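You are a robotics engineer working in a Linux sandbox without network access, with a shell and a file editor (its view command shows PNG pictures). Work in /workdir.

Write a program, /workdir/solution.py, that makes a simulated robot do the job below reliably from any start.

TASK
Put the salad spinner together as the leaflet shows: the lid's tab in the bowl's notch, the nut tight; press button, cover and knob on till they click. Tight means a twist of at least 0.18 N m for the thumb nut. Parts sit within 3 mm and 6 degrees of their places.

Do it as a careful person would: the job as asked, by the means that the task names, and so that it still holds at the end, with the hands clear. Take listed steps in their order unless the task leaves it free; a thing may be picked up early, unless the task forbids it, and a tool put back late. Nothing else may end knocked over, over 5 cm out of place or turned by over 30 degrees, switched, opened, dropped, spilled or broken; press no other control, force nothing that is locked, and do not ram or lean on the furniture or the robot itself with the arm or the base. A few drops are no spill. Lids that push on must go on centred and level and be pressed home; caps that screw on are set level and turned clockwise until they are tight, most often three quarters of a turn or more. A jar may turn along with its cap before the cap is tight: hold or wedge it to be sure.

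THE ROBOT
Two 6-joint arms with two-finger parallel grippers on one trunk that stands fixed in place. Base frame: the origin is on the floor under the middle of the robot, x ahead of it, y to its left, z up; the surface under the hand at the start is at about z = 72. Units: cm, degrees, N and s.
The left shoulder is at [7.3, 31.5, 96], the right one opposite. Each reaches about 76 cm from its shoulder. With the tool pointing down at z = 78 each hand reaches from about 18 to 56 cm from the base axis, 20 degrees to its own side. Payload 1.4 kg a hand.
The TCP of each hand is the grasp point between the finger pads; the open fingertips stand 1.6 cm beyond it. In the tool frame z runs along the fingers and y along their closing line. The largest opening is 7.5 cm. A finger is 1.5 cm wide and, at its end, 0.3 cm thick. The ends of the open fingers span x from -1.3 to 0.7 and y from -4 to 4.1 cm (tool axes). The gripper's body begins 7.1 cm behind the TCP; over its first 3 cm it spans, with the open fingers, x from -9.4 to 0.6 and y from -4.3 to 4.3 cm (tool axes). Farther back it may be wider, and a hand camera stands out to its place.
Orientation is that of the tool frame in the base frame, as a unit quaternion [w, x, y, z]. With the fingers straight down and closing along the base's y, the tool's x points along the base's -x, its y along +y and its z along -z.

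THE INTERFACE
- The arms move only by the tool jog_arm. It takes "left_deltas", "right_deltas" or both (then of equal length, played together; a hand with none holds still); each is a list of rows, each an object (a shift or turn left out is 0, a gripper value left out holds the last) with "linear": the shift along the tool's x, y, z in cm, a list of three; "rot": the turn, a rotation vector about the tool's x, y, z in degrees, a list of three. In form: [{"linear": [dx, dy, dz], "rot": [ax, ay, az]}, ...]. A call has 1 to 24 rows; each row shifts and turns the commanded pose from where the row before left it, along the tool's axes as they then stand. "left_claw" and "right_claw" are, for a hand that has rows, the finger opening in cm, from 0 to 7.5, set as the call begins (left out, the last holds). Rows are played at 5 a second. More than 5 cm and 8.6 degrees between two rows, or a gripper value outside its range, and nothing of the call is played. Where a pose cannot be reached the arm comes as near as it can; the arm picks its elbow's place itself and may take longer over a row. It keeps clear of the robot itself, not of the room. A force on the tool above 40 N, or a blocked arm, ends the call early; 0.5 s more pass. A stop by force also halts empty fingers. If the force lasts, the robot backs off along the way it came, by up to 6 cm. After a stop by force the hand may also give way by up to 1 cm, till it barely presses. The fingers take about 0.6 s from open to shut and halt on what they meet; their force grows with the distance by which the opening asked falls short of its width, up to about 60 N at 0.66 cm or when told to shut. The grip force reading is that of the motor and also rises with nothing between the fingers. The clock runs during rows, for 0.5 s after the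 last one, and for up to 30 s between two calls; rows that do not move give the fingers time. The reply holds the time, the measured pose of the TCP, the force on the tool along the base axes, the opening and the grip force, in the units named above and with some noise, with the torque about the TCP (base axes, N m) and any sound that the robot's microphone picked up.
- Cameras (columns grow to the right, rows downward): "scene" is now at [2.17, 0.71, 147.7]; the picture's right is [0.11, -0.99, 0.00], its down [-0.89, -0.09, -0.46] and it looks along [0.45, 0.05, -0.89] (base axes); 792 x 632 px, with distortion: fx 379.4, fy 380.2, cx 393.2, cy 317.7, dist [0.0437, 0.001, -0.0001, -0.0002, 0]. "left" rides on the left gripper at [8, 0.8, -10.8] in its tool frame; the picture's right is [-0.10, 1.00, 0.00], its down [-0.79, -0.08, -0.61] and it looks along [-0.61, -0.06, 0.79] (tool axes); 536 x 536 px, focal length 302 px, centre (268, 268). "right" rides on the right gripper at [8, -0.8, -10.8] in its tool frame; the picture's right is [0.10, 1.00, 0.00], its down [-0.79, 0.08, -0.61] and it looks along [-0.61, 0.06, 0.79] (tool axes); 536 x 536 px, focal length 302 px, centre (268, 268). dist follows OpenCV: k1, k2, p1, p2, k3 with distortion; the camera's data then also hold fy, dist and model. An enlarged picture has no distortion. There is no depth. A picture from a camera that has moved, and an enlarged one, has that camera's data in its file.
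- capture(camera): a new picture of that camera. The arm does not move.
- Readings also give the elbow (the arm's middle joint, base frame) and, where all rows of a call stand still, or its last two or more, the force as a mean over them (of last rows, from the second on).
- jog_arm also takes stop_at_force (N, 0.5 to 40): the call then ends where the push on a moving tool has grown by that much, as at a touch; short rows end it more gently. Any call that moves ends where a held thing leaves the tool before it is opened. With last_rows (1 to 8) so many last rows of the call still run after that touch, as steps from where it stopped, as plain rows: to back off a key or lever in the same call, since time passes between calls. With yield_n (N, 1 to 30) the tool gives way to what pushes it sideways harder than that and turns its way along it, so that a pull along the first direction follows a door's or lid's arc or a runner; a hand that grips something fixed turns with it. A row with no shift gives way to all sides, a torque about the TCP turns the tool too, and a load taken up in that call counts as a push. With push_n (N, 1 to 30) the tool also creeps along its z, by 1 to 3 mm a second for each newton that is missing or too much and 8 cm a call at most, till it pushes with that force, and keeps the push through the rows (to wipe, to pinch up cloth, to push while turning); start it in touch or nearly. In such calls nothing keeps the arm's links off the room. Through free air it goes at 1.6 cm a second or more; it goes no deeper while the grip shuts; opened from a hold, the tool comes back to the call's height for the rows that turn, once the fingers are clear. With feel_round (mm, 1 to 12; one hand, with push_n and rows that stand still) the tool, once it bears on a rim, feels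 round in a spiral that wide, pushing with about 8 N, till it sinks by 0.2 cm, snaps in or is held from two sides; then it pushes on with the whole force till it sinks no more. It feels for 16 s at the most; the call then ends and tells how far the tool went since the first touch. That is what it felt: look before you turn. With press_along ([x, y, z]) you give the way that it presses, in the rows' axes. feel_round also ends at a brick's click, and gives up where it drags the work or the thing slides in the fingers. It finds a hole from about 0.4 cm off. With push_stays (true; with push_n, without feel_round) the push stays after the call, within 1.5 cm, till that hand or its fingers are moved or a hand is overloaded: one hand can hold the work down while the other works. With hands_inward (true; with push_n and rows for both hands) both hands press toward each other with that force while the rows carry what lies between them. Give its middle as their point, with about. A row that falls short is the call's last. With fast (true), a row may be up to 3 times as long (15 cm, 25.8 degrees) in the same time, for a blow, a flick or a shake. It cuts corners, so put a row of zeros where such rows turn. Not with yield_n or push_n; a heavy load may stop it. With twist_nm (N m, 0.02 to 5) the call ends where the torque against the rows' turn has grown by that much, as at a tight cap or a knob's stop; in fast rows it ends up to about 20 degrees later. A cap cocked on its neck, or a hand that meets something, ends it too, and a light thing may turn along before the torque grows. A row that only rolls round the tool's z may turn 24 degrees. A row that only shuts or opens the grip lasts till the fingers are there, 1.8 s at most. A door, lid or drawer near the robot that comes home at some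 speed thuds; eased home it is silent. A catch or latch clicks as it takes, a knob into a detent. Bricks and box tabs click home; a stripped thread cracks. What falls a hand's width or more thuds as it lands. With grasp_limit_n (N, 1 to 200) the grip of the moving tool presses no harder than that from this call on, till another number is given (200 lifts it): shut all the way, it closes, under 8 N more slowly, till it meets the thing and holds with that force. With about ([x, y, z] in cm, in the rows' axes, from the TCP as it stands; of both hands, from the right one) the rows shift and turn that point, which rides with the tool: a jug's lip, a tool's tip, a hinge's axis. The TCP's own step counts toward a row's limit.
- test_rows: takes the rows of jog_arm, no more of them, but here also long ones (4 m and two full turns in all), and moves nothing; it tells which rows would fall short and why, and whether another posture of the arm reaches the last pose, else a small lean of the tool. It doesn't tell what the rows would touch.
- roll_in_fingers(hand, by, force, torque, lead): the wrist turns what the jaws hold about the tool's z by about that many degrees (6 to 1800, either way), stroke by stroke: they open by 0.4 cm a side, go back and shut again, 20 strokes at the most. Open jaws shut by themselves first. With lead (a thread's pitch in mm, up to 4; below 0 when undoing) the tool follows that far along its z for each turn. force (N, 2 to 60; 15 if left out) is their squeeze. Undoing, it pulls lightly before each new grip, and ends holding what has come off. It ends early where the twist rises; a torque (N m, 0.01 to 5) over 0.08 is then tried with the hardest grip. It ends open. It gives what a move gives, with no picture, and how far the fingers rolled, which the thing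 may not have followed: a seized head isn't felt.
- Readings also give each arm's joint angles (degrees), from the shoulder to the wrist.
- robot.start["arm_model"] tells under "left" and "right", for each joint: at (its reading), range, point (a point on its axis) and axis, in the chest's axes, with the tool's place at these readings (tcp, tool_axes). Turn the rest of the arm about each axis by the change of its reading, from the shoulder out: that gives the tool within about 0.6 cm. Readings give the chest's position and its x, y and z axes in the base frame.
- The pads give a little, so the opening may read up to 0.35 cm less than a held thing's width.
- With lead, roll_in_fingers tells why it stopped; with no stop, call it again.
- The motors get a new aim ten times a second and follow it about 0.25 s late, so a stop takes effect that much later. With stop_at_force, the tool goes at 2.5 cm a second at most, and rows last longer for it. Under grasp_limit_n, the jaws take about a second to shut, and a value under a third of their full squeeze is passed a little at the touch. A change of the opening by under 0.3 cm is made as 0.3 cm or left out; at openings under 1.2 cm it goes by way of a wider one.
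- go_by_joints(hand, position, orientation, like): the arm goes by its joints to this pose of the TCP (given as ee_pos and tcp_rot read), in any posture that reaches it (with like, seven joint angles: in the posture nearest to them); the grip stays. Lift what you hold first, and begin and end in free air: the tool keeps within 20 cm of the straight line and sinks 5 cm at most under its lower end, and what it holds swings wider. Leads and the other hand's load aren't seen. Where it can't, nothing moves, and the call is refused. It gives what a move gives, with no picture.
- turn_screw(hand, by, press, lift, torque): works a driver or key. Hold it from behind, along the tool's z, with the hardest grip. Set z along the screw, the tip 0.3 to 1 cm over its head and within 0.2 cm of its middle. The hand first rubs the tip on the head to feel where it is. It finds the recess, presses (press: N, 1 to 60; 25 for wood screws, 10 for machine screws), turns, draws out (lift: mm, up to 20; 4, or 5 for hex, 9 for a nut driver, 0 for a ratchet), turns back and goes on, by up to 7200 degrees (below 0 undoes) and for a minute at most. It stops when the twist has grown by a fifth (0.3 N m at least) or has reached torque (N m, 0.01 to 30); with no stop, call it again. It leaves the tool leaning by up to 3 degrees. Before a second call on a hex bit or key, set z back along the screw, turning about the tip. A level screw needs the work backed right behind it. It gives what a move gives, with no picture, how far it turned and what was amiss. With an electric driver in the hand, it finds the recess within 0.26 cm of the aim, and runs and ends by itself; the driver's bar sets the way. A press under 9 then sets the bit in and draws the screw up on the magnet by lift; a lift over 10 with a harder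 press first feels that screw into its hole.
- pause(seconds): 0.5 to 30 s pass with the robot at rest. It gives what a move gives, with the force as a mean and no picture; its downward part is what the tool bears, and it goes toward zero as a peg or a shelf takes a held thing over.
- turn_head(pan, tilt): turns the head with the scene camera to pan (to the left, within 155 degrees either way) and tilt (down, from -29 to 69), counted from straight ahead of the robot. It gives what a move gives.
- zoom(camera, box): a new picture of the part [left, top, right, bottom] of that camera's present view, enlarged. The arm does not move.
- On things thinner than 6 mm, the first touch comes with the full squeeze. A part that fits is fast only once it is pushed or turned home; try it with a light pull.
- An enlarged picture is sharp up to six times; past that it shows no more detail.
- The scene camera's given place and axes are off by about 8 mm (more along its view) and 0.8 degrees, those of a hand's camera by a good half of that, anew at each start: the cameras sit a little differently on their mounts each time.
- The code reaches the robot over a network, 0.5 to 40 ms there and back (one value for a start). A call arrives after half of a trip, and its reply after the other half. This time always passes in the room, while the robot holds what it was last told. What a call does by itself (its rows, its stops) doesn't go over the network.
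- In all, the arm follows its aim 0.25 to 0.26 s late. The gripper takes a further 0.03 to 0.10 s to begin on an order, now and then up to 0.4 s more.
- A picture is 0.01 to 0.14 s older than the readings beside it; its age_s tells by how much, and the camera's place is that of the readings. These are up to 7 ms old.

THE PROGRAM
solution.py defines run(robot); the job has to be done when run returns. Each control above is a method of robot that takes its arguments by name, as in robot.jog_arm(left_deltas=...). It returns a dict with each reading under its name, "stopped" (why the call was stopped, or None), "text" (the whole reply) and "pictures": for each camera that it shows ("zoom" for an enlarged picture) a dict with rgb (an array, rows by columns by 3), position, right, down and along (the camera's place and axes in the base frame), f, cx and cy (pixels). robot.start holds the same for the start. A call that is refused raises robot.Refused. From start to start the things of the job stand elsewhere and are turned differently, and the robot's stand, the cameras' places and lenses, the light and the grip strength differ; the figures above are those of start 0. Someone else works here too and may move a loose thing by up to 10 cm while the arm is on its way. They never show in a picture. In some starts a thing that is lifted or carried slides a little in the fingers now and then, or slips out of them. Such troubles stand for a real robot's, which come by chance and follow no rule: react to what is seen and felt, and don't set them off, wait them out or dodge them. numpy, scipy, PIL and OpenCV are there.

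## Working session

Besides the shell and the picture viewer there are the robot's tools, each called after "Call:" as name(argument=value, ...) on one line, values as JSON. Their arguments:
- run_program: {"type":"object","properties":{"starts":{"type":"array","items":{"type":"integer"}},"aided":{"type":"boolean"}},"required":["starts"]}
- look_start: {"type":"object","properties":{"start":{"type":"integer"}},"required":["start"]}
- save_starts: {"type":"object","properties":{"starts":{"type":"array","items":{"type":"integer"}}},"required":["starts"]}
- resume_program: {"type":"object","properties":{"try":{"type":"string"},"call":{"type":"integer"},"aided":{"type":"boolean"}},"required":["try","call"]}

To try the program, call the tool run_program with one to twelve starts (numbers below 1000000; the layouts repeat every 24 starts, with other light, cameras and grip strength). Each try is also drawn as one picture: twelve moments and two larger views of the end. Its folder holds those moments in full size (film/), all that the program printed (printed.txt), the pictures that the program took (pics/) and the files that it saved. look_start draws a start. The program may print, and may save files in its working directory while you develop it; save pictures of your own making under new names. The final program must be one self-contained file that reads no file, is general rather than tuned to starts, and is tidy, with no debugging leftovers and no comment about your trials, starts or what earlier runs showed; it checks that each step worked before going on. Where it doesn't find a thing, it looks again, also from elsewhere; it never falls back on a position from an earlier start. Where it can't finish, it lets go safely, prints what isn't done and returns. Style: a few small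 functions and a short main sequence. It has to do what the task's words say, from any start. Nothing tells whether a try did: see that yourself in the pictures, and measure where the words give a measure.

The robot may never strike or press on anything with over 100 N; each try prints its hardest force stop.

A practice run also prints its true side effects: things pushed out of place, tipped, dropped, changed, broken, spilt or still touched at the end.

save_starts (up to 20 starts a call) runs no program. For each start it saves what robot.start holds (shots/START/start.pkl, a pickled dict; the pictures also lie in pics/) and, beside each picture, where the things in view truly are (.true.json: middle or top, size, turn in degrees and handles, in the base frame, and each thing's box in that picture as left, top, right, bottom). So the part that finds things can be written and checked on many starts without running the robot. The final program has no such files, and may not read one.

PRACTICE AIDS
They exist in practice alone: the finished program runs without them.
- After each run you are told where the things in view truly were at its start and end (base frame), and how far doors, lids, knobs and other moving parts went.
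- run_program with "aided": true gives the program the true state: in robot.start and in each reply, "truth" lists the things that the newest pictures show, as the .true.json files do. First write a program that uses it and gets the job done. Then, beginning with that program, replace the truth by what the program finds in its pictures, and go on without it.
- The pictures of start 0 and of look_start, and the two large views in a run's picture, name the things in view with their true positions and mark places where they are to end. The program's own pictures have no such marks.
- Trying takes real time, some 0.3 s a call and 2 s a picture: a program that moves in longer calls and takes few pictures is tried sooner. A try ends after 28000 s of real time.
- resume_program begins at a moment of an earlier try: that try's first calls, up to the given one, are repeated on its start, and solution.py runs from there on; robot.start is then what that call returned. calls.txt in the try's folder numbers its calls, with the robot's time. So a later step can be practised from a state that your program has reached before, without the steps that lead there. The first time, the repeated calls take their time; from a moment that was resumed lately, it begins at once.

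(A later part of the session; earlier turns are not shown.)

View /workdir/v/a.png

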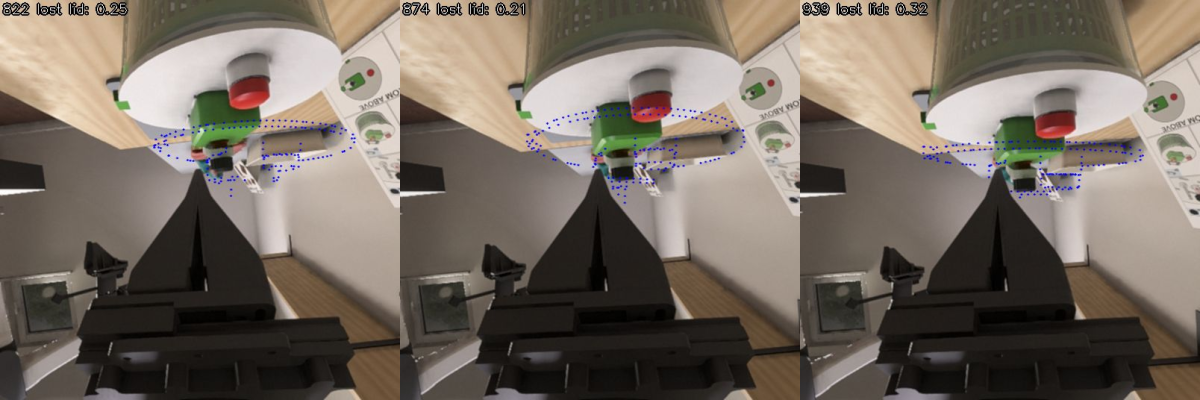

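View /workdir/runs/058_start68/film.png

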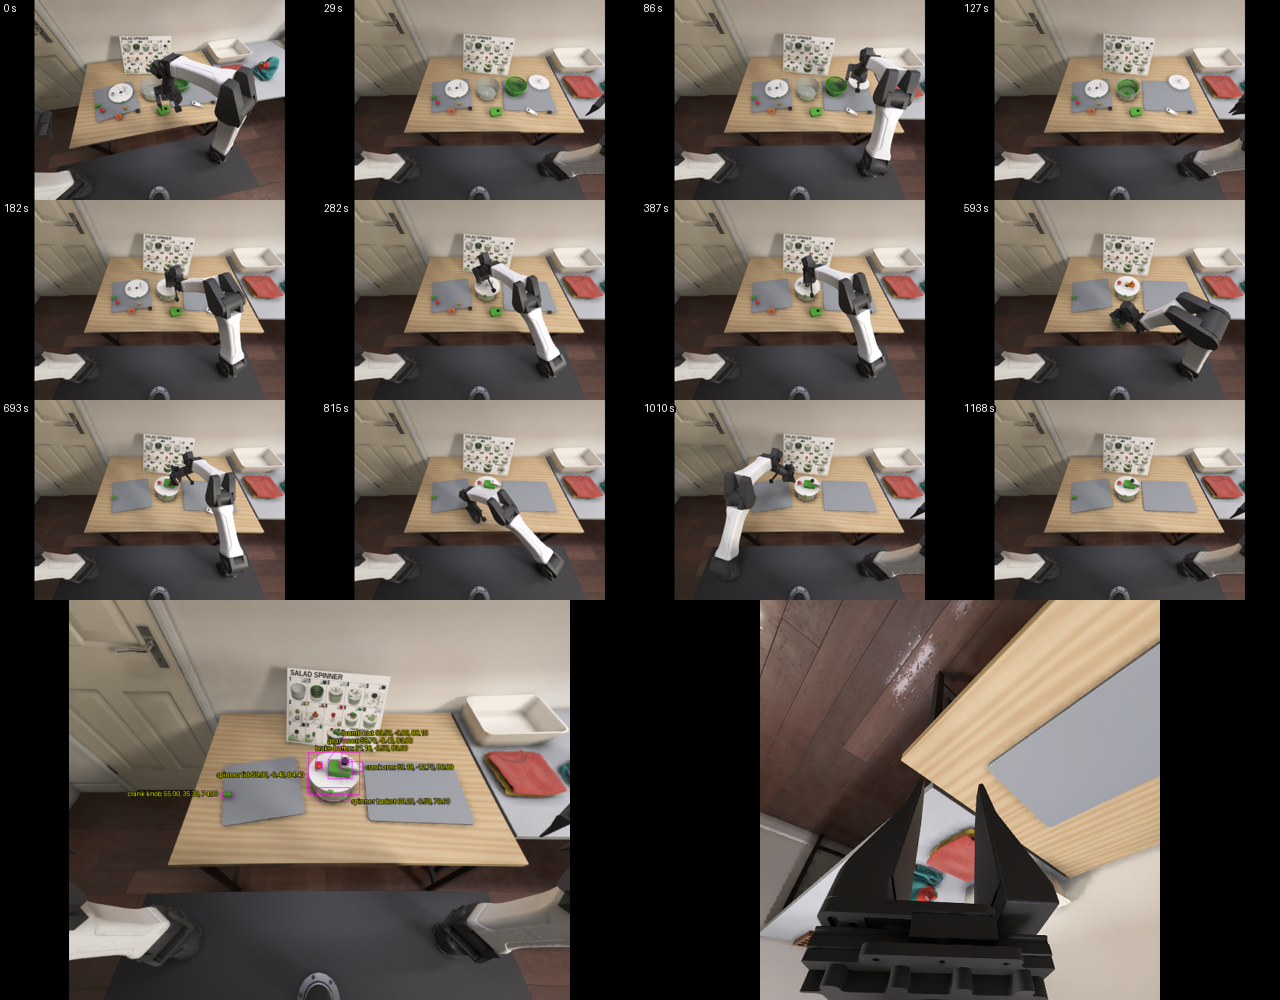

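```bash
cd /workdir && wc -l src/*.py && cat src/job.py
```

```text
   326 src/arm.py
   124 src/debug.py
    13 src/exp1.py
    32 src/exp2.py
    12 src/exp3.py
    25 src/exp4.py
    16 src/exp5.py
    11 src/exp_a.py
    22 src/exp_base.py
    30 src/exp_ins.py
    11 src/exp_put.py
    12 src/exp_t.py
   462 src/job.py
   113 src/kin.py
    81 src/models.py
    26 src/params.py
   124 src/parts.py
   194 src/plan.py
   276 src/scene.py
   131 src/survey.py
   227 src/vis.py
  2268 total


# ---------------------------------------------------------------- measuring with the hand at work

def sight(scene, arm, part, slack):
    """Refine the pose of a loose part with the hand camera."""
    view, blockers = arm.look(part.points(), slack + 0.5), scene.blockers(part)
    score, T = match(view, part, [part.pose], slack, (slack / 2, 8), blockers)
    dbg('  sight', part.name, score, dbg_pose(T), twist(part.pose, part.twin(T, part.pose)))
    dbg_view('sight %s: %.2f' % (part.name, score), view, [(part.shape, T)], blockers)
    if score < 0.5:
        raise Mishap('it is not where it was')
    before, part.pose = part.pose, part.twin(T, part.pose)
    if np.linalg.norm(twist(before, part.pose)[3:]) > 25:
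        raise Mishap('it lies otherwise than it seemed')


def gauge(scene, arm, view, wide):
    """Measure how a small part sits in the fingers."""
    part = arm.load
    guess = part.pose = arm.pose @ arm.held
    blockers = scene.blockers(part)
    score, T = fit(view, part.shape, guess, blockers, (6, 3, 1.5), (0.05, 2))
    if wide or score < 0.85 * arm.clarity:
        guesses = [guess @ turn(z=a) for a in (range(-12, 13, 6) if part.period else [0])]
        score, T = max((score, T), match(view, part, guesses, 0.8, (0.4, 8), blockers, False), key=first)
        arm.clarity = score if wide else max(score, 0.93 * arm.clarity)
    dbg('  held', score, twist(guess, part.twin(T, guess)), 'opening', arm.opening)
    dbg_view('load %s: %.2f' % (part.name, score), view, [(part.shape, T)], blockers, only=wide or score < 0.45)
    if score < 0.45:
        raise Mishap('it has slipped')
    part.pose = part.twin(T, guess)
    arm.held = inv(arm.pose) @ part.pose


def watch_big(scene, arm, wide):
    """Measure a big part in the hand with the scene camera."""
    part, guess = arm.load, arm.pose @ arm.held
    view, blockers = scene.head.look(apply(guess, part.shape.points), 1.5), [arm.blocker(0.5)]
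    score, T = fit(view, part.shape, guess, blockers, (20, 12, 6, 3, 1.8), (0.5, 2))
    if wide or score < 0.85 * arm.clarity:
        score, T = max((score, T), match(view, part, [guess], 2.5, (1.0, 6), blockers, False), key=first)
        arm.clarity = score
    T = part.twin(T, guess)
    dbg('  watch', part.name, score, dbg_pose(T), twist(guess, T))
    dbg_view('watch %s: %.2f' % (part.name, score), view, [(part.shape, T)], blockers)
    if score < 0.4:
        raise Mishap('it has slipped')
    arm.pin(pose(guess[:3, 3]), pose(T[:3, 3]))
    arm.held = inv(arm.pose) @ T


def watch_small(scene, arm, wide):
    """Measure the hand against the lid, and the part in the hand, in one picture."""
    part, crank = arm.load, scene.crank
    part.pose = arm.pose @ arm.held
    view = scene.register(arm, part, wide)
    if not wide:
        gauge(scene, arm, view, False)
    elif part.mate == crank.name:
        score, T = fit(view, crank.shape, crank.pose, scene.blockers(crank), (12, 6, 3, 1.5), (0.2, 3))
        dbg('  mate', score, twist(crank.pose, T))
        crank.pose = T if score > 0.45 else crank.pose
    dbg_view('held %s' % part.name, view, [(part.shape, arm.pose @ arm.held)] + scene.blockers(part)[:-1], [arm.blocker()])


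def watch(scene, move, wide=False):
    """Where the held part is from its seat, in the arm's axes."""
    arm = move.arm
    if not move.gripping():
        raise Mishap('it has slipped out')
    (watch_big if arm.load.big else watch_small)(scene, arm, wide)
    arm.load.pose = arm.pose @ arm.held
    move.goal = scene.seat(arm.load, move.goal)
    return -arm.error(move.goal @ inv(arm.held), arm.held[:3, 3])


def inspect(scene, part, arm, seat):
    """Whether the part sits on its seat, as the scene camera shows a big one and the hand camera a small one."""
    part.pose = seat
    view = scene.head.look(part.points(), 1.5) if part.big else scene.register(arm, part, False)
    places, blockers = [seat @ T for T in (TIPPED if part is scene.crank else [turn()])], scene.blockers(part)
    score, T = match(view, part, places, 1.0, (0.5, 5), blockers, part.big)
    part.pose = min(places, key=lambda place: astray(T, place)[2])
    dbg('  INSPECT', part.name, score, dbg_pose(T), astray(T, part.pose), 'yaw', wrap(yaw_of(inv(seat) @ T), part.period or 1))
    dbg_view('inspect %s: %.2f' % (part.name, score), view, [(part.shape, T)], blockers)
    dbg_truth(part.name)
    limits = (0.6, 0.15, 0.8) if part.big else (0.3, 0.25, 8)
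    part.placed = bool(score > 0.4 and np.all(astray(T, part.pose) < limits))
    if not part.placed:
        part.pose = T
    elif part.name in ('small gear', 'large gear'):
        part.pose = part.pose @ turn(z=wrap(yaw_of(inv(part.pose) @ T), part.period))
    return part.placed


# ---------------------------------------------------------------- taking and setting down

def take(scene, part, move):
    """Come down on the part, looking again at each stage, grip it and lift it."""
    arm = move.arm
    arm.grip(7.5)
    scene.travel(arm, rise(6) @ part.pose @ move.grip)
    sight(scene, arm, part, 2.5)
    arm.grip(move.width + 1.8)
    arm.go(rise(2.5) @ part.pose @ move.grip)
    sight(scene, arm, part, 0.8)
    arm.settle(rise(2.0) @ part.pose @ move.grip, [0.2, 0.15, 0.5, 2, 2, 2], tries=3)
    arm.slide(rise(0.3) @ part.pose @ move.grip)
    sight(scene, arm, part, 0.4)
    arm.settle(part.pose @ move.grip, [0.15, 0.12, 0.1, 2.5, 2.5, 2.5], tries=4)
    dbg('  at grip', arm.error(part.pose @ move.grip))
    arm.relax()
    arm.grip(0)
    dbg('  gripped', arm.opening, 'want', move.width, arm.error(part.pose @ move.grip))
    if not move.gripping():
        raise Mishap('the fingers missed it')
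    arm.move, arm.load, arm.held, arm.clicked, move.start = move, part, inv(arm.pose) @ part.pose, False, part.pose
    (arm.go if move.start[2, 3] < 78 else arm.slide)(rise(4) @ arm.pose)
    if not part.big:
        gauge(scene, arm, arm.look(apply(arm.pose @ arm.held, part.shape.points), 1.1), True)


def lay(scene, arm, goal):
    """Set the held part down on the table."""
    scene.travel(arm, rise(2.5) @ goal @ inv(arm.held))
    arm.touch_down(rise(-2.5) @ goal @ inv(arm.held))
    arm.load.pose = arm.pose @ arm.held
    dbg('  laid', dbg_pose(arm.load.pose), 'lowest', arm.load.points()[:, 2].min())
    arm.let_go(1.2)


def put_back(scene, arm):
    """Set down what the hand holds, unless that has slipped out or is fast on the spinner."""
    part, move = arm.load, arm.move
    # Fingers that have just lost a part may be closing on the shaft under it.
    arm.grip(0)
    offset = astray(arm.pose @ arm.held, move.goal)
    part.fast = arm.clicked or part.name == 'nut' and np.all(offset < (0.4, 0.3, 10))
    if part.fast or not move.gripping():
        return arm.let_go(1.2)
    if offset[0] < 1.5:
        arm.slide(rise(4) @ arm.pose, free=False)
    arm.unpin()
    lay(scene, arm, move.start if move.start[2, 3] < 78 else resting(part, turn(), *scene.spots(part)[0][:2], BOARD))


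def clear_hands(scene):
    """Empty both hands and park them."""
    for arm in scene.arms * 3:
        try:
            if arm.load and arm.shut:
                put_back(scene, arm)
            elif arm.load or arm.shut:
                arm.let_go(1.2)
            if not arm.parked:
                scene.park(arm)
        except Mishap as mishap:
            print('While clearing the hands:', mishap)
            dbg('  MISHAP clearing', str(mishap))


# ---------------------------------------------------------------- putting a part on

CLICKING = ('button', 'cover', 'knob')
# Where to aim next if a part does not go on: cm inward, cm aside, and the turn as a multiple of its play.
AIMS = [(0, 0, 0), (0.06, 0, 0), (0.03, 0.04, 1), (0.03, -0.04, -1), (0.15, 0, 2), (-0.06, 0, -2), (0.06, 0.08, 0),
        (0.06, -0.08, 0), (0.25, 0, 3), (0, 0, -3)]


def over(move, height, outward=0.0, aside=0.0, spin=0.0):
    """The tool pose that holds the part over its seat, with the elbow as it will be at the seat."""
    arm, point = move.arm, move.arm.held[:3, 3]
    q = np.clip(arm.joints(move.goal @ turn(z=spin) @ inv(arm.held)), STEADY, HIGH)
    T = arm.place(arm.lifted(q, point, height))
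    return pose(move.goal[:3, 3] + rot([0, 0, q[0]]) @ [outward, aside, height] - apply(T, point)) @ T


def align(scene, move, height, tolerance, inward, aside, spin):
    """Hold the part where the shoulder's arc will bring it down on its place. Gives how far it is over the height."""
    arm, part, point = move.arm, move.arm.load, move.arm.held[:3, 3]
    # A hand that leans outward slides outward as it bears down, so it starts a little inward.
    lean = np.clip((arm.pose[:3, 2] @ arm.radial())[0] / 0.3, 0, 1)
    slant, play = 1.2 if part.shape.radius > 4 else 2.5, np.clip(2 * part.play, 0.6, 1.2) if part.period else 8
    limits = np.array([max(tolerance, 0.08 * lean), tolerance, max(tolerance, 0.2), slant, slant, play])
    arm.slide(over(move, height + 0.55, spin=spin), point, free=False)
    slope = np.divide(*arm.jacobian(point)[[0, 2], 1])
    for step in range(10):
        watch(scene, move)
        target = over(move, height + 0.35, 0.35 * slope - 0.04 * lean - inward, aside, spin)
        miss = arm.error(target, point)
        miss[0] -= slope * miss[2]
        dbg('  align', -miss)
        off = np.abs(miss) > 1.3 * limits
        # Only the jerky joints can take out a tilt, so the position must give way for that.
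        leeway = 0.25 if step < 6 and off[3:5].any() else 0
        if not off.any() or not arm.nudge(target, np.maximum(limits, leeway), point):
            break
    if np.linalg.norm(miss[:2]) > tolerance + 0.6:
        raise Mishap('the hand cannot hold it over its place')
    return 0.35 - miss[2]


def sink(scene, move, height):
    """Lower the part to this height over its seat, if it goes easily. Gives where it then is."""
    arm, point = move.arm, move.arm.held[:3, 3]
    for _ in range(4):
        excess = -arm.error(over(move, height), point)[2]
        if excess > 0.1 and move.gripping():
            arm.step(arm.lifted(arm.q, point, -min(excess + 0.1, 1)) - arm.q, free=False)
    return watch(scene, move)


def enter(scene, move, height, tolerance):
    """Sink the part well past the height where it meets its mate."""
    arm, past, shim = move.arm, max(height - 0.75, move.arm.load.drop), move.arm.shim
    for inward, aside, spin in AIMS:
        gap = align(scene, move, height, tolerance, inward, aside, spin * arm.load.play)
        arm.peck(gap, gap + min(0.4, height - past), arm.held[:3, 3])
        after = sink(scene, move, past)
        if past + 0.2 <= after[2] < height - 0.3:
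            after = sink(scene, move, past)
        dbg('  PECK', arm.load.name, height, 'to', after)
        if after[2] < past + 0.2 and np.linalg.norm(after[:2]) < tolerance + 0.35:
            return
        if abs(yaw_of(arm.shim @ inv(shim))) > 8:
            raise Mishap('it drags the spinner round')
    raise Mishap('it would not go on')


def press(arm):
    """Bear down on the held part, harder and harder, till it clicks."""
    rest = arm.q
    for force in range(3, 31, 3):
        if not arm.clicked:
            arm.send(arm.bearing(rest, force, arm.held[:3, 3]))
            dbg('  press', force, DBG['moves'][-1]['ft_force'], DBG['moves'][-1]['moment'], 'dq', arm.q - rest)
    arm.send(arm.bearing(rest, 2, arm.held[:3, 3]))
    if not arm.clicked:
        raise Mishap('it did not click')


def put(scene, part, move):
    """Bring the held part down on its seat, let go, and see that it sits right."""
    arm, height = move.arm, part.gates[0][0]
    scene.travel(arm, over(move, height + 1.5))
    watch(scene, move, wide=True)
    arm.settle(over(move, height + 1.2), (0.3, 0.3, 0.4, 0.6, 0.6, 0.6), arm.held[:3, 3], 3)
    for gate in part.gates:
        enter(scene, move, *gate)
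    sink(scene, move, part.drop - 0.3)
    dbg('  down', -arm.error(move.goal @ inv(arm.held), arm.held[:3, 3]))
    dbg_checkpoint(scene, 'down ' + part.name, move)
    if part.name in CLICKING:
        press(arm)
    part.fast = arm.clicked or part.name == 'nut'
    arm.let_go(0.4 if part.name == 'basket' else 1.0)
    if part.big:
        scene.park(arm)
    if not inspect(scene, part, arm, move.goal):
        raise Mishap('it does not sit right')


def recheck(scene, part):
    """Whether a part that has come to lie at its seat is on after all."""
    seat, arm = scene.seat(part, part.pose), scene.arms[int(scene.bowl.pose[1, 3] < 0)]
    if np.any(astray(part.pose, seat) > (1.2, 1.5, 25)) or part.name in CLICKING and not part.fast:
        return False
    if part.fast:
        part.pose, part.placed = seat, True
        return True
    if not part.big:
        scene.travel(arm, hand_pose(scene.lid.pose[:3, 3] + (-2, 0, 10), -35 * SIDE[arm.side], 35))
        scene.register(arm, part, True)
    return inspect(scene, part, arm, seat)


def better_stand(scene):
    """A pose for the spinner, if it has come far round or the hands would hardly reach the cover's seat."""
    lid, cover = scene.lid, scene.parts['cover']

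    def effort(T):
        hands = T @ pose(cover.seat) @ cover.grips[0]
        return 0 if cover.placed else min(awkwardness(arm, hands).min() for arm in scene.arms)

    goals = [(pose(lid.pose[:3, 3] - (back, 0, 0)) @ turn(z=scene.facing + a), back / 2 + abs(a) / 25)
             for back in (0, 2, 4) for a in range(-15, 16, 5)]
    goal = min(goals, key=lambda item: effort(item[0]) + item[1])[0]
    needed = effort(lid.pose) > max(3.2, effort(goal) + 1) or abs(wrap(yaw_of(lid.pose) - scene.facing)) > 22
    dbg('  swivel', needed, effort(lid.pose), effort(goal), dbg_pose(goal))
    return goal if needed else None


def swivel(scene, goal):
    """Slide the spinner to this pose by the boss on its lid. Gives whether a hand could get at that."""
    lid, planner = scene.lid, scene.planner(scene.lid, [goal])
    planner.ranks = np.where(planner.widths > 2, 0, np.inf)
    move = planner.direct(lid.pose)
    if not move:
        return False
    arm, way = move.arm, twist(lid.pose, goal)
    dbg('  swivel', arm.side, move.cost, move.grip[:3, 3], arm.joints(lid.pose @ move.grip))
    arm.grip(move.width + 1.8)
    scene.travel(arm, rise(6) @ lid.pose @ move.grip)
    for height in (2.5, 0.3):
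        scene.register(arm, lid, True)
        arm.slide(rise(height) @ lid.pose @ move.grip)
    scene.register(arm, lid, True)
    arm.settle(lid.pose @ move.grip, [0.15, 0.12, 0.15, 2.5, 2.5, 2.5], tries=4)
    arm.relax()
    arm.grip(0)
    dbg('  gripped', arm.opening, 'want', move.width, arm.error(lid.pose @ move.grip))
    if move.gripping():
        path = arm.joints(np.array([nudged(arm.pose, way * share, lid.pose[:3, 3]) for share in np.linspace(0, 1, 9)]))
        for q in path[1:]:
            arm.send(arm.bearing(q, 3, TIP, path[-1] - path[0]))
            dbg('  slid', arm.q - q, DBG['moves'][-1]['ft_force'])
    arm.let_go(1.2)
    return True


def mount(scene, part):
    """One go at getting the part onto its seat. Gives whether it is on."""
    scene.refind(part)
    stand = better_stand(scene) if scene.lid.placed else None
    if stand is not None and swivel(scene, stand) or recheck(scene, part):
        return part.placed
    clear_hands(scene)
    move = scene.plan(part)
    try:
        take(scene, part, move)
        dbg_checkpoint(scene, 'held ' + part.name, move)
        if move.home:
            put(scene, part, move)
        else:
            lay(scene, move.arm, move.goal)
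    except Mishap:
        part.shun(move.grip)
        raise
    return part.placed


# ---------------------------------------------------------------- tightening the nut

# The reading of the torque includes up to 0.2 N m of the joints' friction.
TIGHT = 0.42


def see_nut(scene, arm, nut, view):
    """Find the nut on the axle, and take the hand's bearings from it. Gives how far it has still to go down."""
    score, T = match(view, nut, [nut.pose], 1.0, (0.5, 0.5), [arm.blocker()])
    dbg('  nut', score, (T - nut.pose)[:3, 3], 'height', T[2, 3] - scene.seats(nut)[0][2, 3] + THREAD)
    dbg_view('nut: %.2f' % score, view, [(nut.shape, T)], [arm.blocker()])
    if score < 0.5:
        raise Mishap('it is out of sight')
    nut.pose = pose([*nut.pose[:2, 3], T[2, 3]])
    arm.pin(pose(T[:3, 3]), nut.pose)
    return T[2, 3] - scene.seats(nut)[0][2, 3] + THREAD


def stroke(scene, arm, helper, nut):
    """Turn the open hand back, grip the nut and turn it. Gives whether it got tight."""
    path = arm.arc(apply(nut.pose, 0.85 * UP))
    arm.go(*map(arm.place, path[:np.abs(path - arm.q)[:, 5].argmin() + 1:9][::-1]))
    see_nut(scene, arm, nut, arm.look(nut.points(), 1.5))
    path = arm.arc(apply(nut.pose, 0.85 * UP))
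    arm.settle(arm.place(path[0]), (0.2, 0.12, 0.2, 3, 3, 3), TIP, 4)
    arm.relax()
    dbg('     at', len(path), arm.error(arm.place(path[0]), TIP)[:3], 'shim', apply(arm.shim, nut.pose[:3, 3]) - nut.pose[:3, 3])
    if np.abs(arm.error(arm.place(path[0]), TIP)[:3]).max() > 0.35:
        return False
    arm.grip(0, 200)
    tight = 2.2 < arm.opening < 2.62 and arm.screw(path, TIGHT, helper)
    dbg_truth('nut', 'bowl', 'crank arm')
    arm.relax()
    arm.grip(4.2)
    return tight


def hold_down(scene, arm):
    """Bear on the lid with the shut fingers, clear of the button, so that the bowl stays where it is."""
    spot = scene.lid.pose @ hand_pose((-7.2, -3.2, 0), 10, 55) @ pose(-TIP)
    arm.grip(0)
    scene.travel(arm, rise(6) @ spot)
    scene.register(arm, scene.lid, True)
    arm.slide(rise(1.2) @ spot, TIP)
    arm.touch_down(rise(-1.5) @ spot)
    rest = arm.q
    dbg('  touched', arm.error(spot, TIP))
    for force in (5, 10, 15):
        arm.send(arm.bearing(rest, force, TIP))
        dbg('  hold', force, DBG['moves'][-1]['ft_force'], arm.error(spot, TIP))


def tighten(scene, nut):
    """Turn the nut till the twist stops it; at the next go, see that it is down. Gives whether it is."""
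    helper, arm = scene.arms
    if not nut.tight:
        hold_down(scene, helper)
    path = arm.arc(apply(nut.pose, 3.5 * UP))
    arm.grip(4.2)
    scene.travel(arm, arm.place(path[len(path) // 2]))
    scene.register(arm, nut, True)
    height = see_nut(scene, arm, nut, scene.register(arm, nut, False))
    if nut.tight:
        nut.tight = height < 0.15
        return nut.tight
    arm.slide(rise(-2.65) @ arm.pose, TIP)
    nut.tight = any(stroke(scene, arm, helper, nut) for _ in range(40))
    return False


# ---------------------------------------------------------------- the job

def persist(scene, step, thing):
    """Repeat a step till it is done, with the hands cleared after each go."""
    for _ in range(10):
        done = False
        try:
            scene.track()
            done = step(scene, thing)
        except Mishap as mishap:
            print('The %s: %s. Trying again.' % (thing.name, mishap))
            dbg('  MISHAP', thing.name, str(mishap))
        clear_hands(scene)
        if done:
            return
    raise Failure('no way was found to %s the %s' % (step.__name__, thing.name))


def assemble(scene):
    for part in scene.parts.values():
        if not part.placed:
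            persist(scene, mount, part)
            dbg_checkpoint(scene, part.name)
        if part.name in ON_LID:
            scene.lid.shape = Shape(*scene.lid.shape.lofts, *[piece + part.seat for piece in part.shape.lofts])
        if part.name == 'nut' and not part.tight:
            persist(scene, tighten, part)
            dbg_checkpoint(scene, 'tight')


def report(scene):
    left = [part.name for part in scene.parts.values() if not part.placed]
    if not scene.parts['nut'].tight:
        left.append('tightening the nut')
    print('Not done: ' + ', '.join(left) if left else 'The spinner is together.')


def run(robot):
    scene = Scene(robot)
    try:
        scene.survey()
        for arm in scene.arms:
            persist(scene, calibrate, arm)
        dbg_checkpoint(scene, 'survey')
        assemble(scene)
    except (Failure, Mishap, robot.Refused) as trouble:
        print('Stopped:', trouble)
        dbg('  STOPPED', str(trouble))
        clear_hands(scene)
    report(scene)
```

```bash
cd /workdir && cat src/scene.py
```

```text
# ---------------------------------------------------------------- the scene

STAND = Shape(prism(oblong(50, 96), 74, 96, at=(-7, 0)))
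TABLE_CORNERS = (28, 64, TABLE), (28, -64, TABLE), (80, 0, TABLE)
# Shares of matching edges: enough to look no further, and enough if nothing fits better.
SURE, LIKELY = 0.68, 0.6
# Till the nut holds it down, the crank tips by its own weight.
TIPPED = [rise(0.67 * share) @ turn(y=17 * share) for share in (0, 0.5, 1)]
# Once pressed on, these count as pieces of the lid's shape.
ON_LID = ('button', 'cover')


def astray(T, seat):
    """How far a pose is from a seat: across and up in cm, and its tilt."""
    offset = inv(seat) @ T
    return np.array([np.linalg.norm(offset[:2, 3]), abs(offset[2, 3]), tilt(offset)])


class Scene:
    """The robot and the parts, as far as they are known."""

    def __init__(self, robot):
        self.robot, self.head, self.facing = robot, None, None
        self.arms = [Arm(robot, side) for side in SIDE]
        self.parts = make_parts()
        self.bowl, self.lid, self.crank = self.parts['bowl'], self.parts['lid'], self.parts['crank']
        self.bowl.placed = True
        dbg_begin(self)

    def others(self, part):
        return [other for other in self.parts.values() if other is not part and other.pose is not None]

    def blockers(self, part):
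        """What may hide some of the part: not the clear bowl, nor what lies under it or is a piece of the lid."""
        def hides(other):
            under = other.big and part.big and part.placed
            if other is self.bowl or other.placed and (under or other.name in ON_LID):
                return False
            return np.linalg.norm((other.pose - part.pose)[:2, 3]) < other.shape.radius + part.shape.radius + 6

        near = [(other.shape, other.pose) for other in self.others(part) if hides(other)]
        return near + [arm.blocker() for arm in self.arms if not arm.parked]

    # ------------------------------------------------------------ finding things

    def floor(self, view, spot):
        """The height of what the view shows at a spot: the lid, or else the table."""
        if self.lid.placed:
            centre = self.lid.pose[:3, 3]
            if np.linalg.norm((view.seen_at(spot, centre[2] + 1) - centre)[:2]) < 10:
                return centre[2]
        return TABLE + 0.4

    def viewpoints(self):
        """The scene camera, twice, and then the hand cameras over the table."""
        yield from (self.head, self.head)
        for arm in self.arms:
            for x, y, heading in ((34, 46, 30), (30, 30, 0), (34, 12, -30)):
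                self.travel(arm, hand_pose((x, y * SIDE[arm.side], 98), heading * SIDE[arm.side], 0))
                yield arm
            self.park(arm)

    def spy(self, eye, part, floors, doubt):
        """The best fit of the part to the patches of its colour that this camera shows, as (score, pose)."""
        wide, best = eye.look(TABLE_CORNERS, 0), (0.0, None)
        for spot in blobs(wide, part, self.others(part))[:8]:
            view, floor = eye.look([spot], part.shape.radius + 4), self.floor(wide, spot)
            score, T = locate(view, part, spot, floors or (floor,), doubt)
            dbg('  find', part.name, spot, score, dbg_pose(T))
            dbg_view('find %s: %.2f' % (part.name, score), view, [(part.shape, T)])
            best = max(best, (score, grounded(view, part, T, floor)), key=first)
            if score > SURE:
                break
        return best

    def find(self, part, floors=None, doubt=(0.5, 15)):
        """Look for the part on the whole table."""
        for eye in self.viewpoints():
            score, T = self.spy(eye, part, floors, doubt)
            if score > LIKELY:
                part.pose = T
                if eye is not self.head:
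                    self.park(eye)
                return
        raise Failure('the %s is nowhere to be seen' % part.name)

    def refind(self, part):
        """Look for the part where it was last seen, and else everywhere."""
        view = self.head.look([part.middle()], part.shape.radius + 4)
        score, T = match(view, part, [part.pose], 2.0, (0.5, 8), self.blockers(part), False)
        dbg('  refind', part.name, score, dbg_pose(T))
        dbg_view('refind %s: %.2f' % (part.name, score), view, [(part.shape, T)])
        floor = part.points()[:, 2].min()
        if score > SURE:
            part.pose = grounded(view, part, T, floor if floor > 77 else TABLE + 0.4)
        else:
            self.find(part)

    def survey(self):
        """Find all parts; the three big ones, which lie flat on boards, tell how the scene camera is off."""
        for arm in self.arms:
            self.park(arm)
        self.head = Head(self.robot)
        big = [self.parts[name] for name in ('basket', 'drive plate', 'lid')]
        for part in big:
            self.find(part, (71.5, 73, 74.5), (2, 10))
        eye, up = self.head.pose[:3, 3], unit(np.median([part.pose[:3, 2] for part in big], axis=0))
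        level = pose(eye, rot(np.degrees(np.cross(up, UP)))) @ pose(-eye)
        boards = np.array([(level @ part.pose)[2, 3] for part in big]) - [0, 1.02, 1.12]
        for thing in big + [self.head]:
            thing.pose = rise(BOARD - np.median(boards)) @ level @ thing.pose
        self.find(self.bowl, (TABLE,), (0.15, 0.3))
        self.facing = yaw_of(self.bowl.pose)
        for part in sorted(self.parts.values(), key=lambda part: -part.shape.radius):
            if not part.big:
                self.find(part)

    # ------------------------------------------------------------ following the spinner

    def track(self):
        """Follow the spinner, by its uppermost big part, if it has been shifted or turned."""
        top = [part for part in self.parts.values() if part.big and part.placed][-1]
        doubt = (1, 1, 0.03, 0.3, 0.3, 4)
        for slack, sweep, blockers in ((1.0, 20, self.blockers(top)), (12.0, 90, ())):
            guesses = [top.pose @ turn(z=a) for a in (range(-sweep, sweep + 1, 5) if top is self.lid else [0])]
            view = self.head.look(top.points(), slack + 1.5)
            score, T = match(view, top, guesses, slack, doubt, blockers, top is not self.lid)
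            if abs(T[2, 3] - top.pose[2, 3]) > 0.4:
                level = pose(view.seen_at(T[:3, 3], top.pose[2, 3])) @ turn(z=yaw_of(T))
                score, T = fit(view, top.shape, level, blockers, (6, 3, 1.8), doubt)
            dbg('  track', top.name, score, twist(top.pose, top.twin(T, top.pose)))
            dbg_view('track %s: %.2f' % (top.name, score), view, [(top.shape, T)], self.blockers(top))
            if score > 0.5:
                return self.follow(view, top, T)

    def follow(self, view, top, T):
        """Move all that is put together along with its uppermost big part; only the lid turns the rest."""
        spin = wrap(yaw_of(inv(top.pose) @ T), top.period or 1)
        shift = pose([*T[:2, 3], 0]) @ turn(z=spin * (top is self.lid)) @ pose([*-top.pose[:2, 3], 0])
        for part in self.parts.values():
            if part.placed:
                part.pose = shift @ part.pose
        if top is not self.lid:
            top.pose = top.pose @ turn(z=spin)
            self.bowl.pose = mark_turn(view, self.bowl.pose)
            dbg('  mark', dbg_pose(self.bowl.pose))
        if self.crank.placed:
            self.track_crank(view)

    def track_crank(self, view):
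        """The crank may turn along with the nut, and it rises as the nut comes down."""
        hub = self.parts['large gear'].pose @ pose(self.crank.seat)
        guesses = [hub @ turn(z=a) @ T for a in range(0, 360, 10) for T in TIPPED]
        score, T = match(view, self.crank, guesses, 0.5, (0.2, 5), self.blockers(self.crank))
        dbg('  crank', score, dbg_pose(T), astray(T, hub))
        if score > 0.5:
            self.crank.pose = T if tilt(T) > 3 else hub @ turn(z=yaw_of(inv(hub) @ T))

    def register(self, arm, part, wide, again=True):
        """Take the hand's bearings from the lid, or close to the knob from the crank. Gives its view of the part."""
        mark = self.crank if part.name == 'knob' and not wide else self.lid
        view = arm.look(part.points(), 20 if wide else 3.5 if mark is self.lid else 5)
        shape, blockers = mark.shape, self.blockers(mark)
        score, T = fit(view, shape, mark.pose, blockers, (12, 6, 3, 1.5), (0.5, 2) if wide else (0.2, 0.25))
        if wide or score < 0.5:
            guesses = [mark.pose @ turn(z=a) for a in ((0, -8, 8) if wide else (0,))]
            score, T = max([(score, T)] + search(view, shape, guesses, 2.5, None, blockers, doubt=(1, 3)), key=first)
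            score, T = polish(view, shape, T, blockers, (0.5, 2))
        dbg('  lid', score, twist(mark.pose, T))
        if score < 0.48 and again and not wide:
            self.register(arm, part, True)
            return self.register(arm, part, False, False)
        if score < 0.4:
            dbg_view('lost lid: %.2f' % score, view, [(shape, T)], blockers)
            raise Mishap('the %s is out of sight' % mark.name)
        arm.pin(T, mark.pose)
        return view.moved(mark.pose @ inv(T))

    # ------------------------------------------------------------ moving about

    def travel(self, arm, target):
        """Up, in front of the leaflet, across and down."""
        points = hand_points(7.5)
        if arm.load:
            points = np.r_[points, np.pad(apply(arm.held, arm.load.shape.points), ((0, 0), (0, 1)))]
        top = max((part.points()[:, 2].max() for part in self.others(arm.load)), default=90)

        def raised(T):
            lowest = (apply(T, points[:, :3])[:, 2] - points[:, 3] / 2).min()
            return arm.within(rise(max(0, top + 3 - lowest)) @ T, -52)

        def drawn(T):
            return pose([min(0, 67 - apply(T, points[:, :3])[:, 0].max()), 0, 0]) @ raised(T)

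        ends = np.clip(arm.joints(np.array([drawn(arm.pose), drawn(target)])), LOW, HIGH)
        across = [drawn(arm.place(q)) for q in np.linspace(*ends, 2 + int(np.ptp(ends, axis=0).max() / 25))]
        near = np.linalg.norm((target - arm.pose)[:2, 3]) < 3
        arm.go(*([] if near else [raised(arm.pose), *across, raised(target)]), target)

    def park(self, arm):
        arm.unpin()
        self.travel(arm, arm.place(np.array([50 * SIDE[arm.side], 0, 0, -10, 0, 0])))
        arm.parked = True

    def seats(self, part):
        """The poses in which the part may go on: gears in mesh, the crank pointing outward."""
        def spin(name):
            return yaw_of(inv(self.bowl.pose) @ self.parts[name].pose)

        spins = np.arange(0.0, 360, 30 if part.name == 'drive plate' else part.period or 15)
        if part.name == 'large gear':
            spins -= wrap(spin('small gear'), 30) / 2
        if part is self.crank:
            spins -= 90 * round(spin('large gear') / 90)
        return [self.parts[part.mate].pose @ pose(part.seat) @ turn(z=a) for a in spins]

    def seat(self, part, like):
        return min(self.seats(part), key=lambda T: abs(yaw_of(inv(like) @ T)))

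    def spots(self, part):
        return free_spots(self.head.look(TABLE_CORNERS, 0), part, self.others(part))

    def planner(self, part, goals):
        things = [(other.shape, other.pose, WALLS.get(other.name)) for other in self.others(part)]
        return Planner(self.arms, part, goals, things + [(STAND, np.eye(4), None)], self.head.pose[:3, 3])

    def plan(self, part):
        """The move that takes the part to its seat, or first to where it can be taken better."""
        planner = self.planner(part, self.seats(part))
        move = planner.direct(part.pose)
        if not part.big and (not move or move.cost > 3):
            move = planner.detour(part.pose, self.spots(part), move.cost if move else planner.plenty + 25) or move
        if not move:
            raise Mishap('it is out of reach')
        dbg('  plan', part.name, move.arm.side, 'home' if move.home else 'to ' + dbg_pose(move.goal), 'cost', move.cost, 'q', move.arm.joints(part.pose @ move.grip), move.arm.joints(move.goal @ move.grip), 'grip', move.grip[:3, 3])
        return move


# ---------------------------------------------------------------- getting to know the arms

def find_lens(arm):
    """The hand camera's pose in the tool frame, from the fingers that it shows, as (score, pose)."""
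    tips = fingertips(7.5)
    view = arm.look(apply(arm.pose, tips.points), 1.5)
    score, T = search(view, tips, [arm.pose], 1.5, doubt=(0.5, 0.3))[0]
    dbg('  lens', score, twist(np.eye(4), inv(arm.pose) @ T))
    dbg_view('lens: %.2f' % score, view, [(tips, T)])
    return score, inv(T) @ arm.pose @ arm.lens


def learn_from(bowl, arm):
    """Correct the arm's offsets from the bowl, if its camera shows that clearly."""
    view = arm.look(bowl.points(), 5)
    score, T = search(view, bowl.shape, [bowl.pose], 5, blockers=[arm.blocker()], doubt=(3, 8))[0]
    score, T = polish(view, bowl.shape, T, [arm.blocker()], (2, 5))
    dbg('  bowl', score, dbg_pose(T))
    dbg_view('bowl: %.2f' % score, view, [(bowl.shape, T)], [arm.blocker()])
    if score > 0.5:
        arm.learn(T, bowl.pose)


def calibrate(scene, arm):
    """Look at the fingers and the bowl from three sides. Gives whether the bowl was seen, and stood still."""
    arm.offsets, arm.doubt, before = np.zeros(9), arm.DOUBT, scene.bowl.pose
    way = unit(np.r_[before[:2, 3] - [6, 30 * SIDE[arm.side]], 0])
    heading, best = np.degrees(np.arctan2(way[1], way[0])), (0, arm.lens)
    for back, height, lean, swing in ((10, 22, 10, 0), (4, 20, 25, 15), (2, 18, 35, -15)):
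        scene.travel(arm, arm.within(hand_pose(before[:3, 3] + height * UP - back * way, heading + swing, lean), -35))
        best = max(best, find_lens(arm), key=first)
        arm.lens = best[1]
        learn_from(scene.bowl, arm)
    scene.park(arm)
    scene.track()
    return arm.offsets.any() and astray(scene.bowl.pose, before)[0] < 0.5
```

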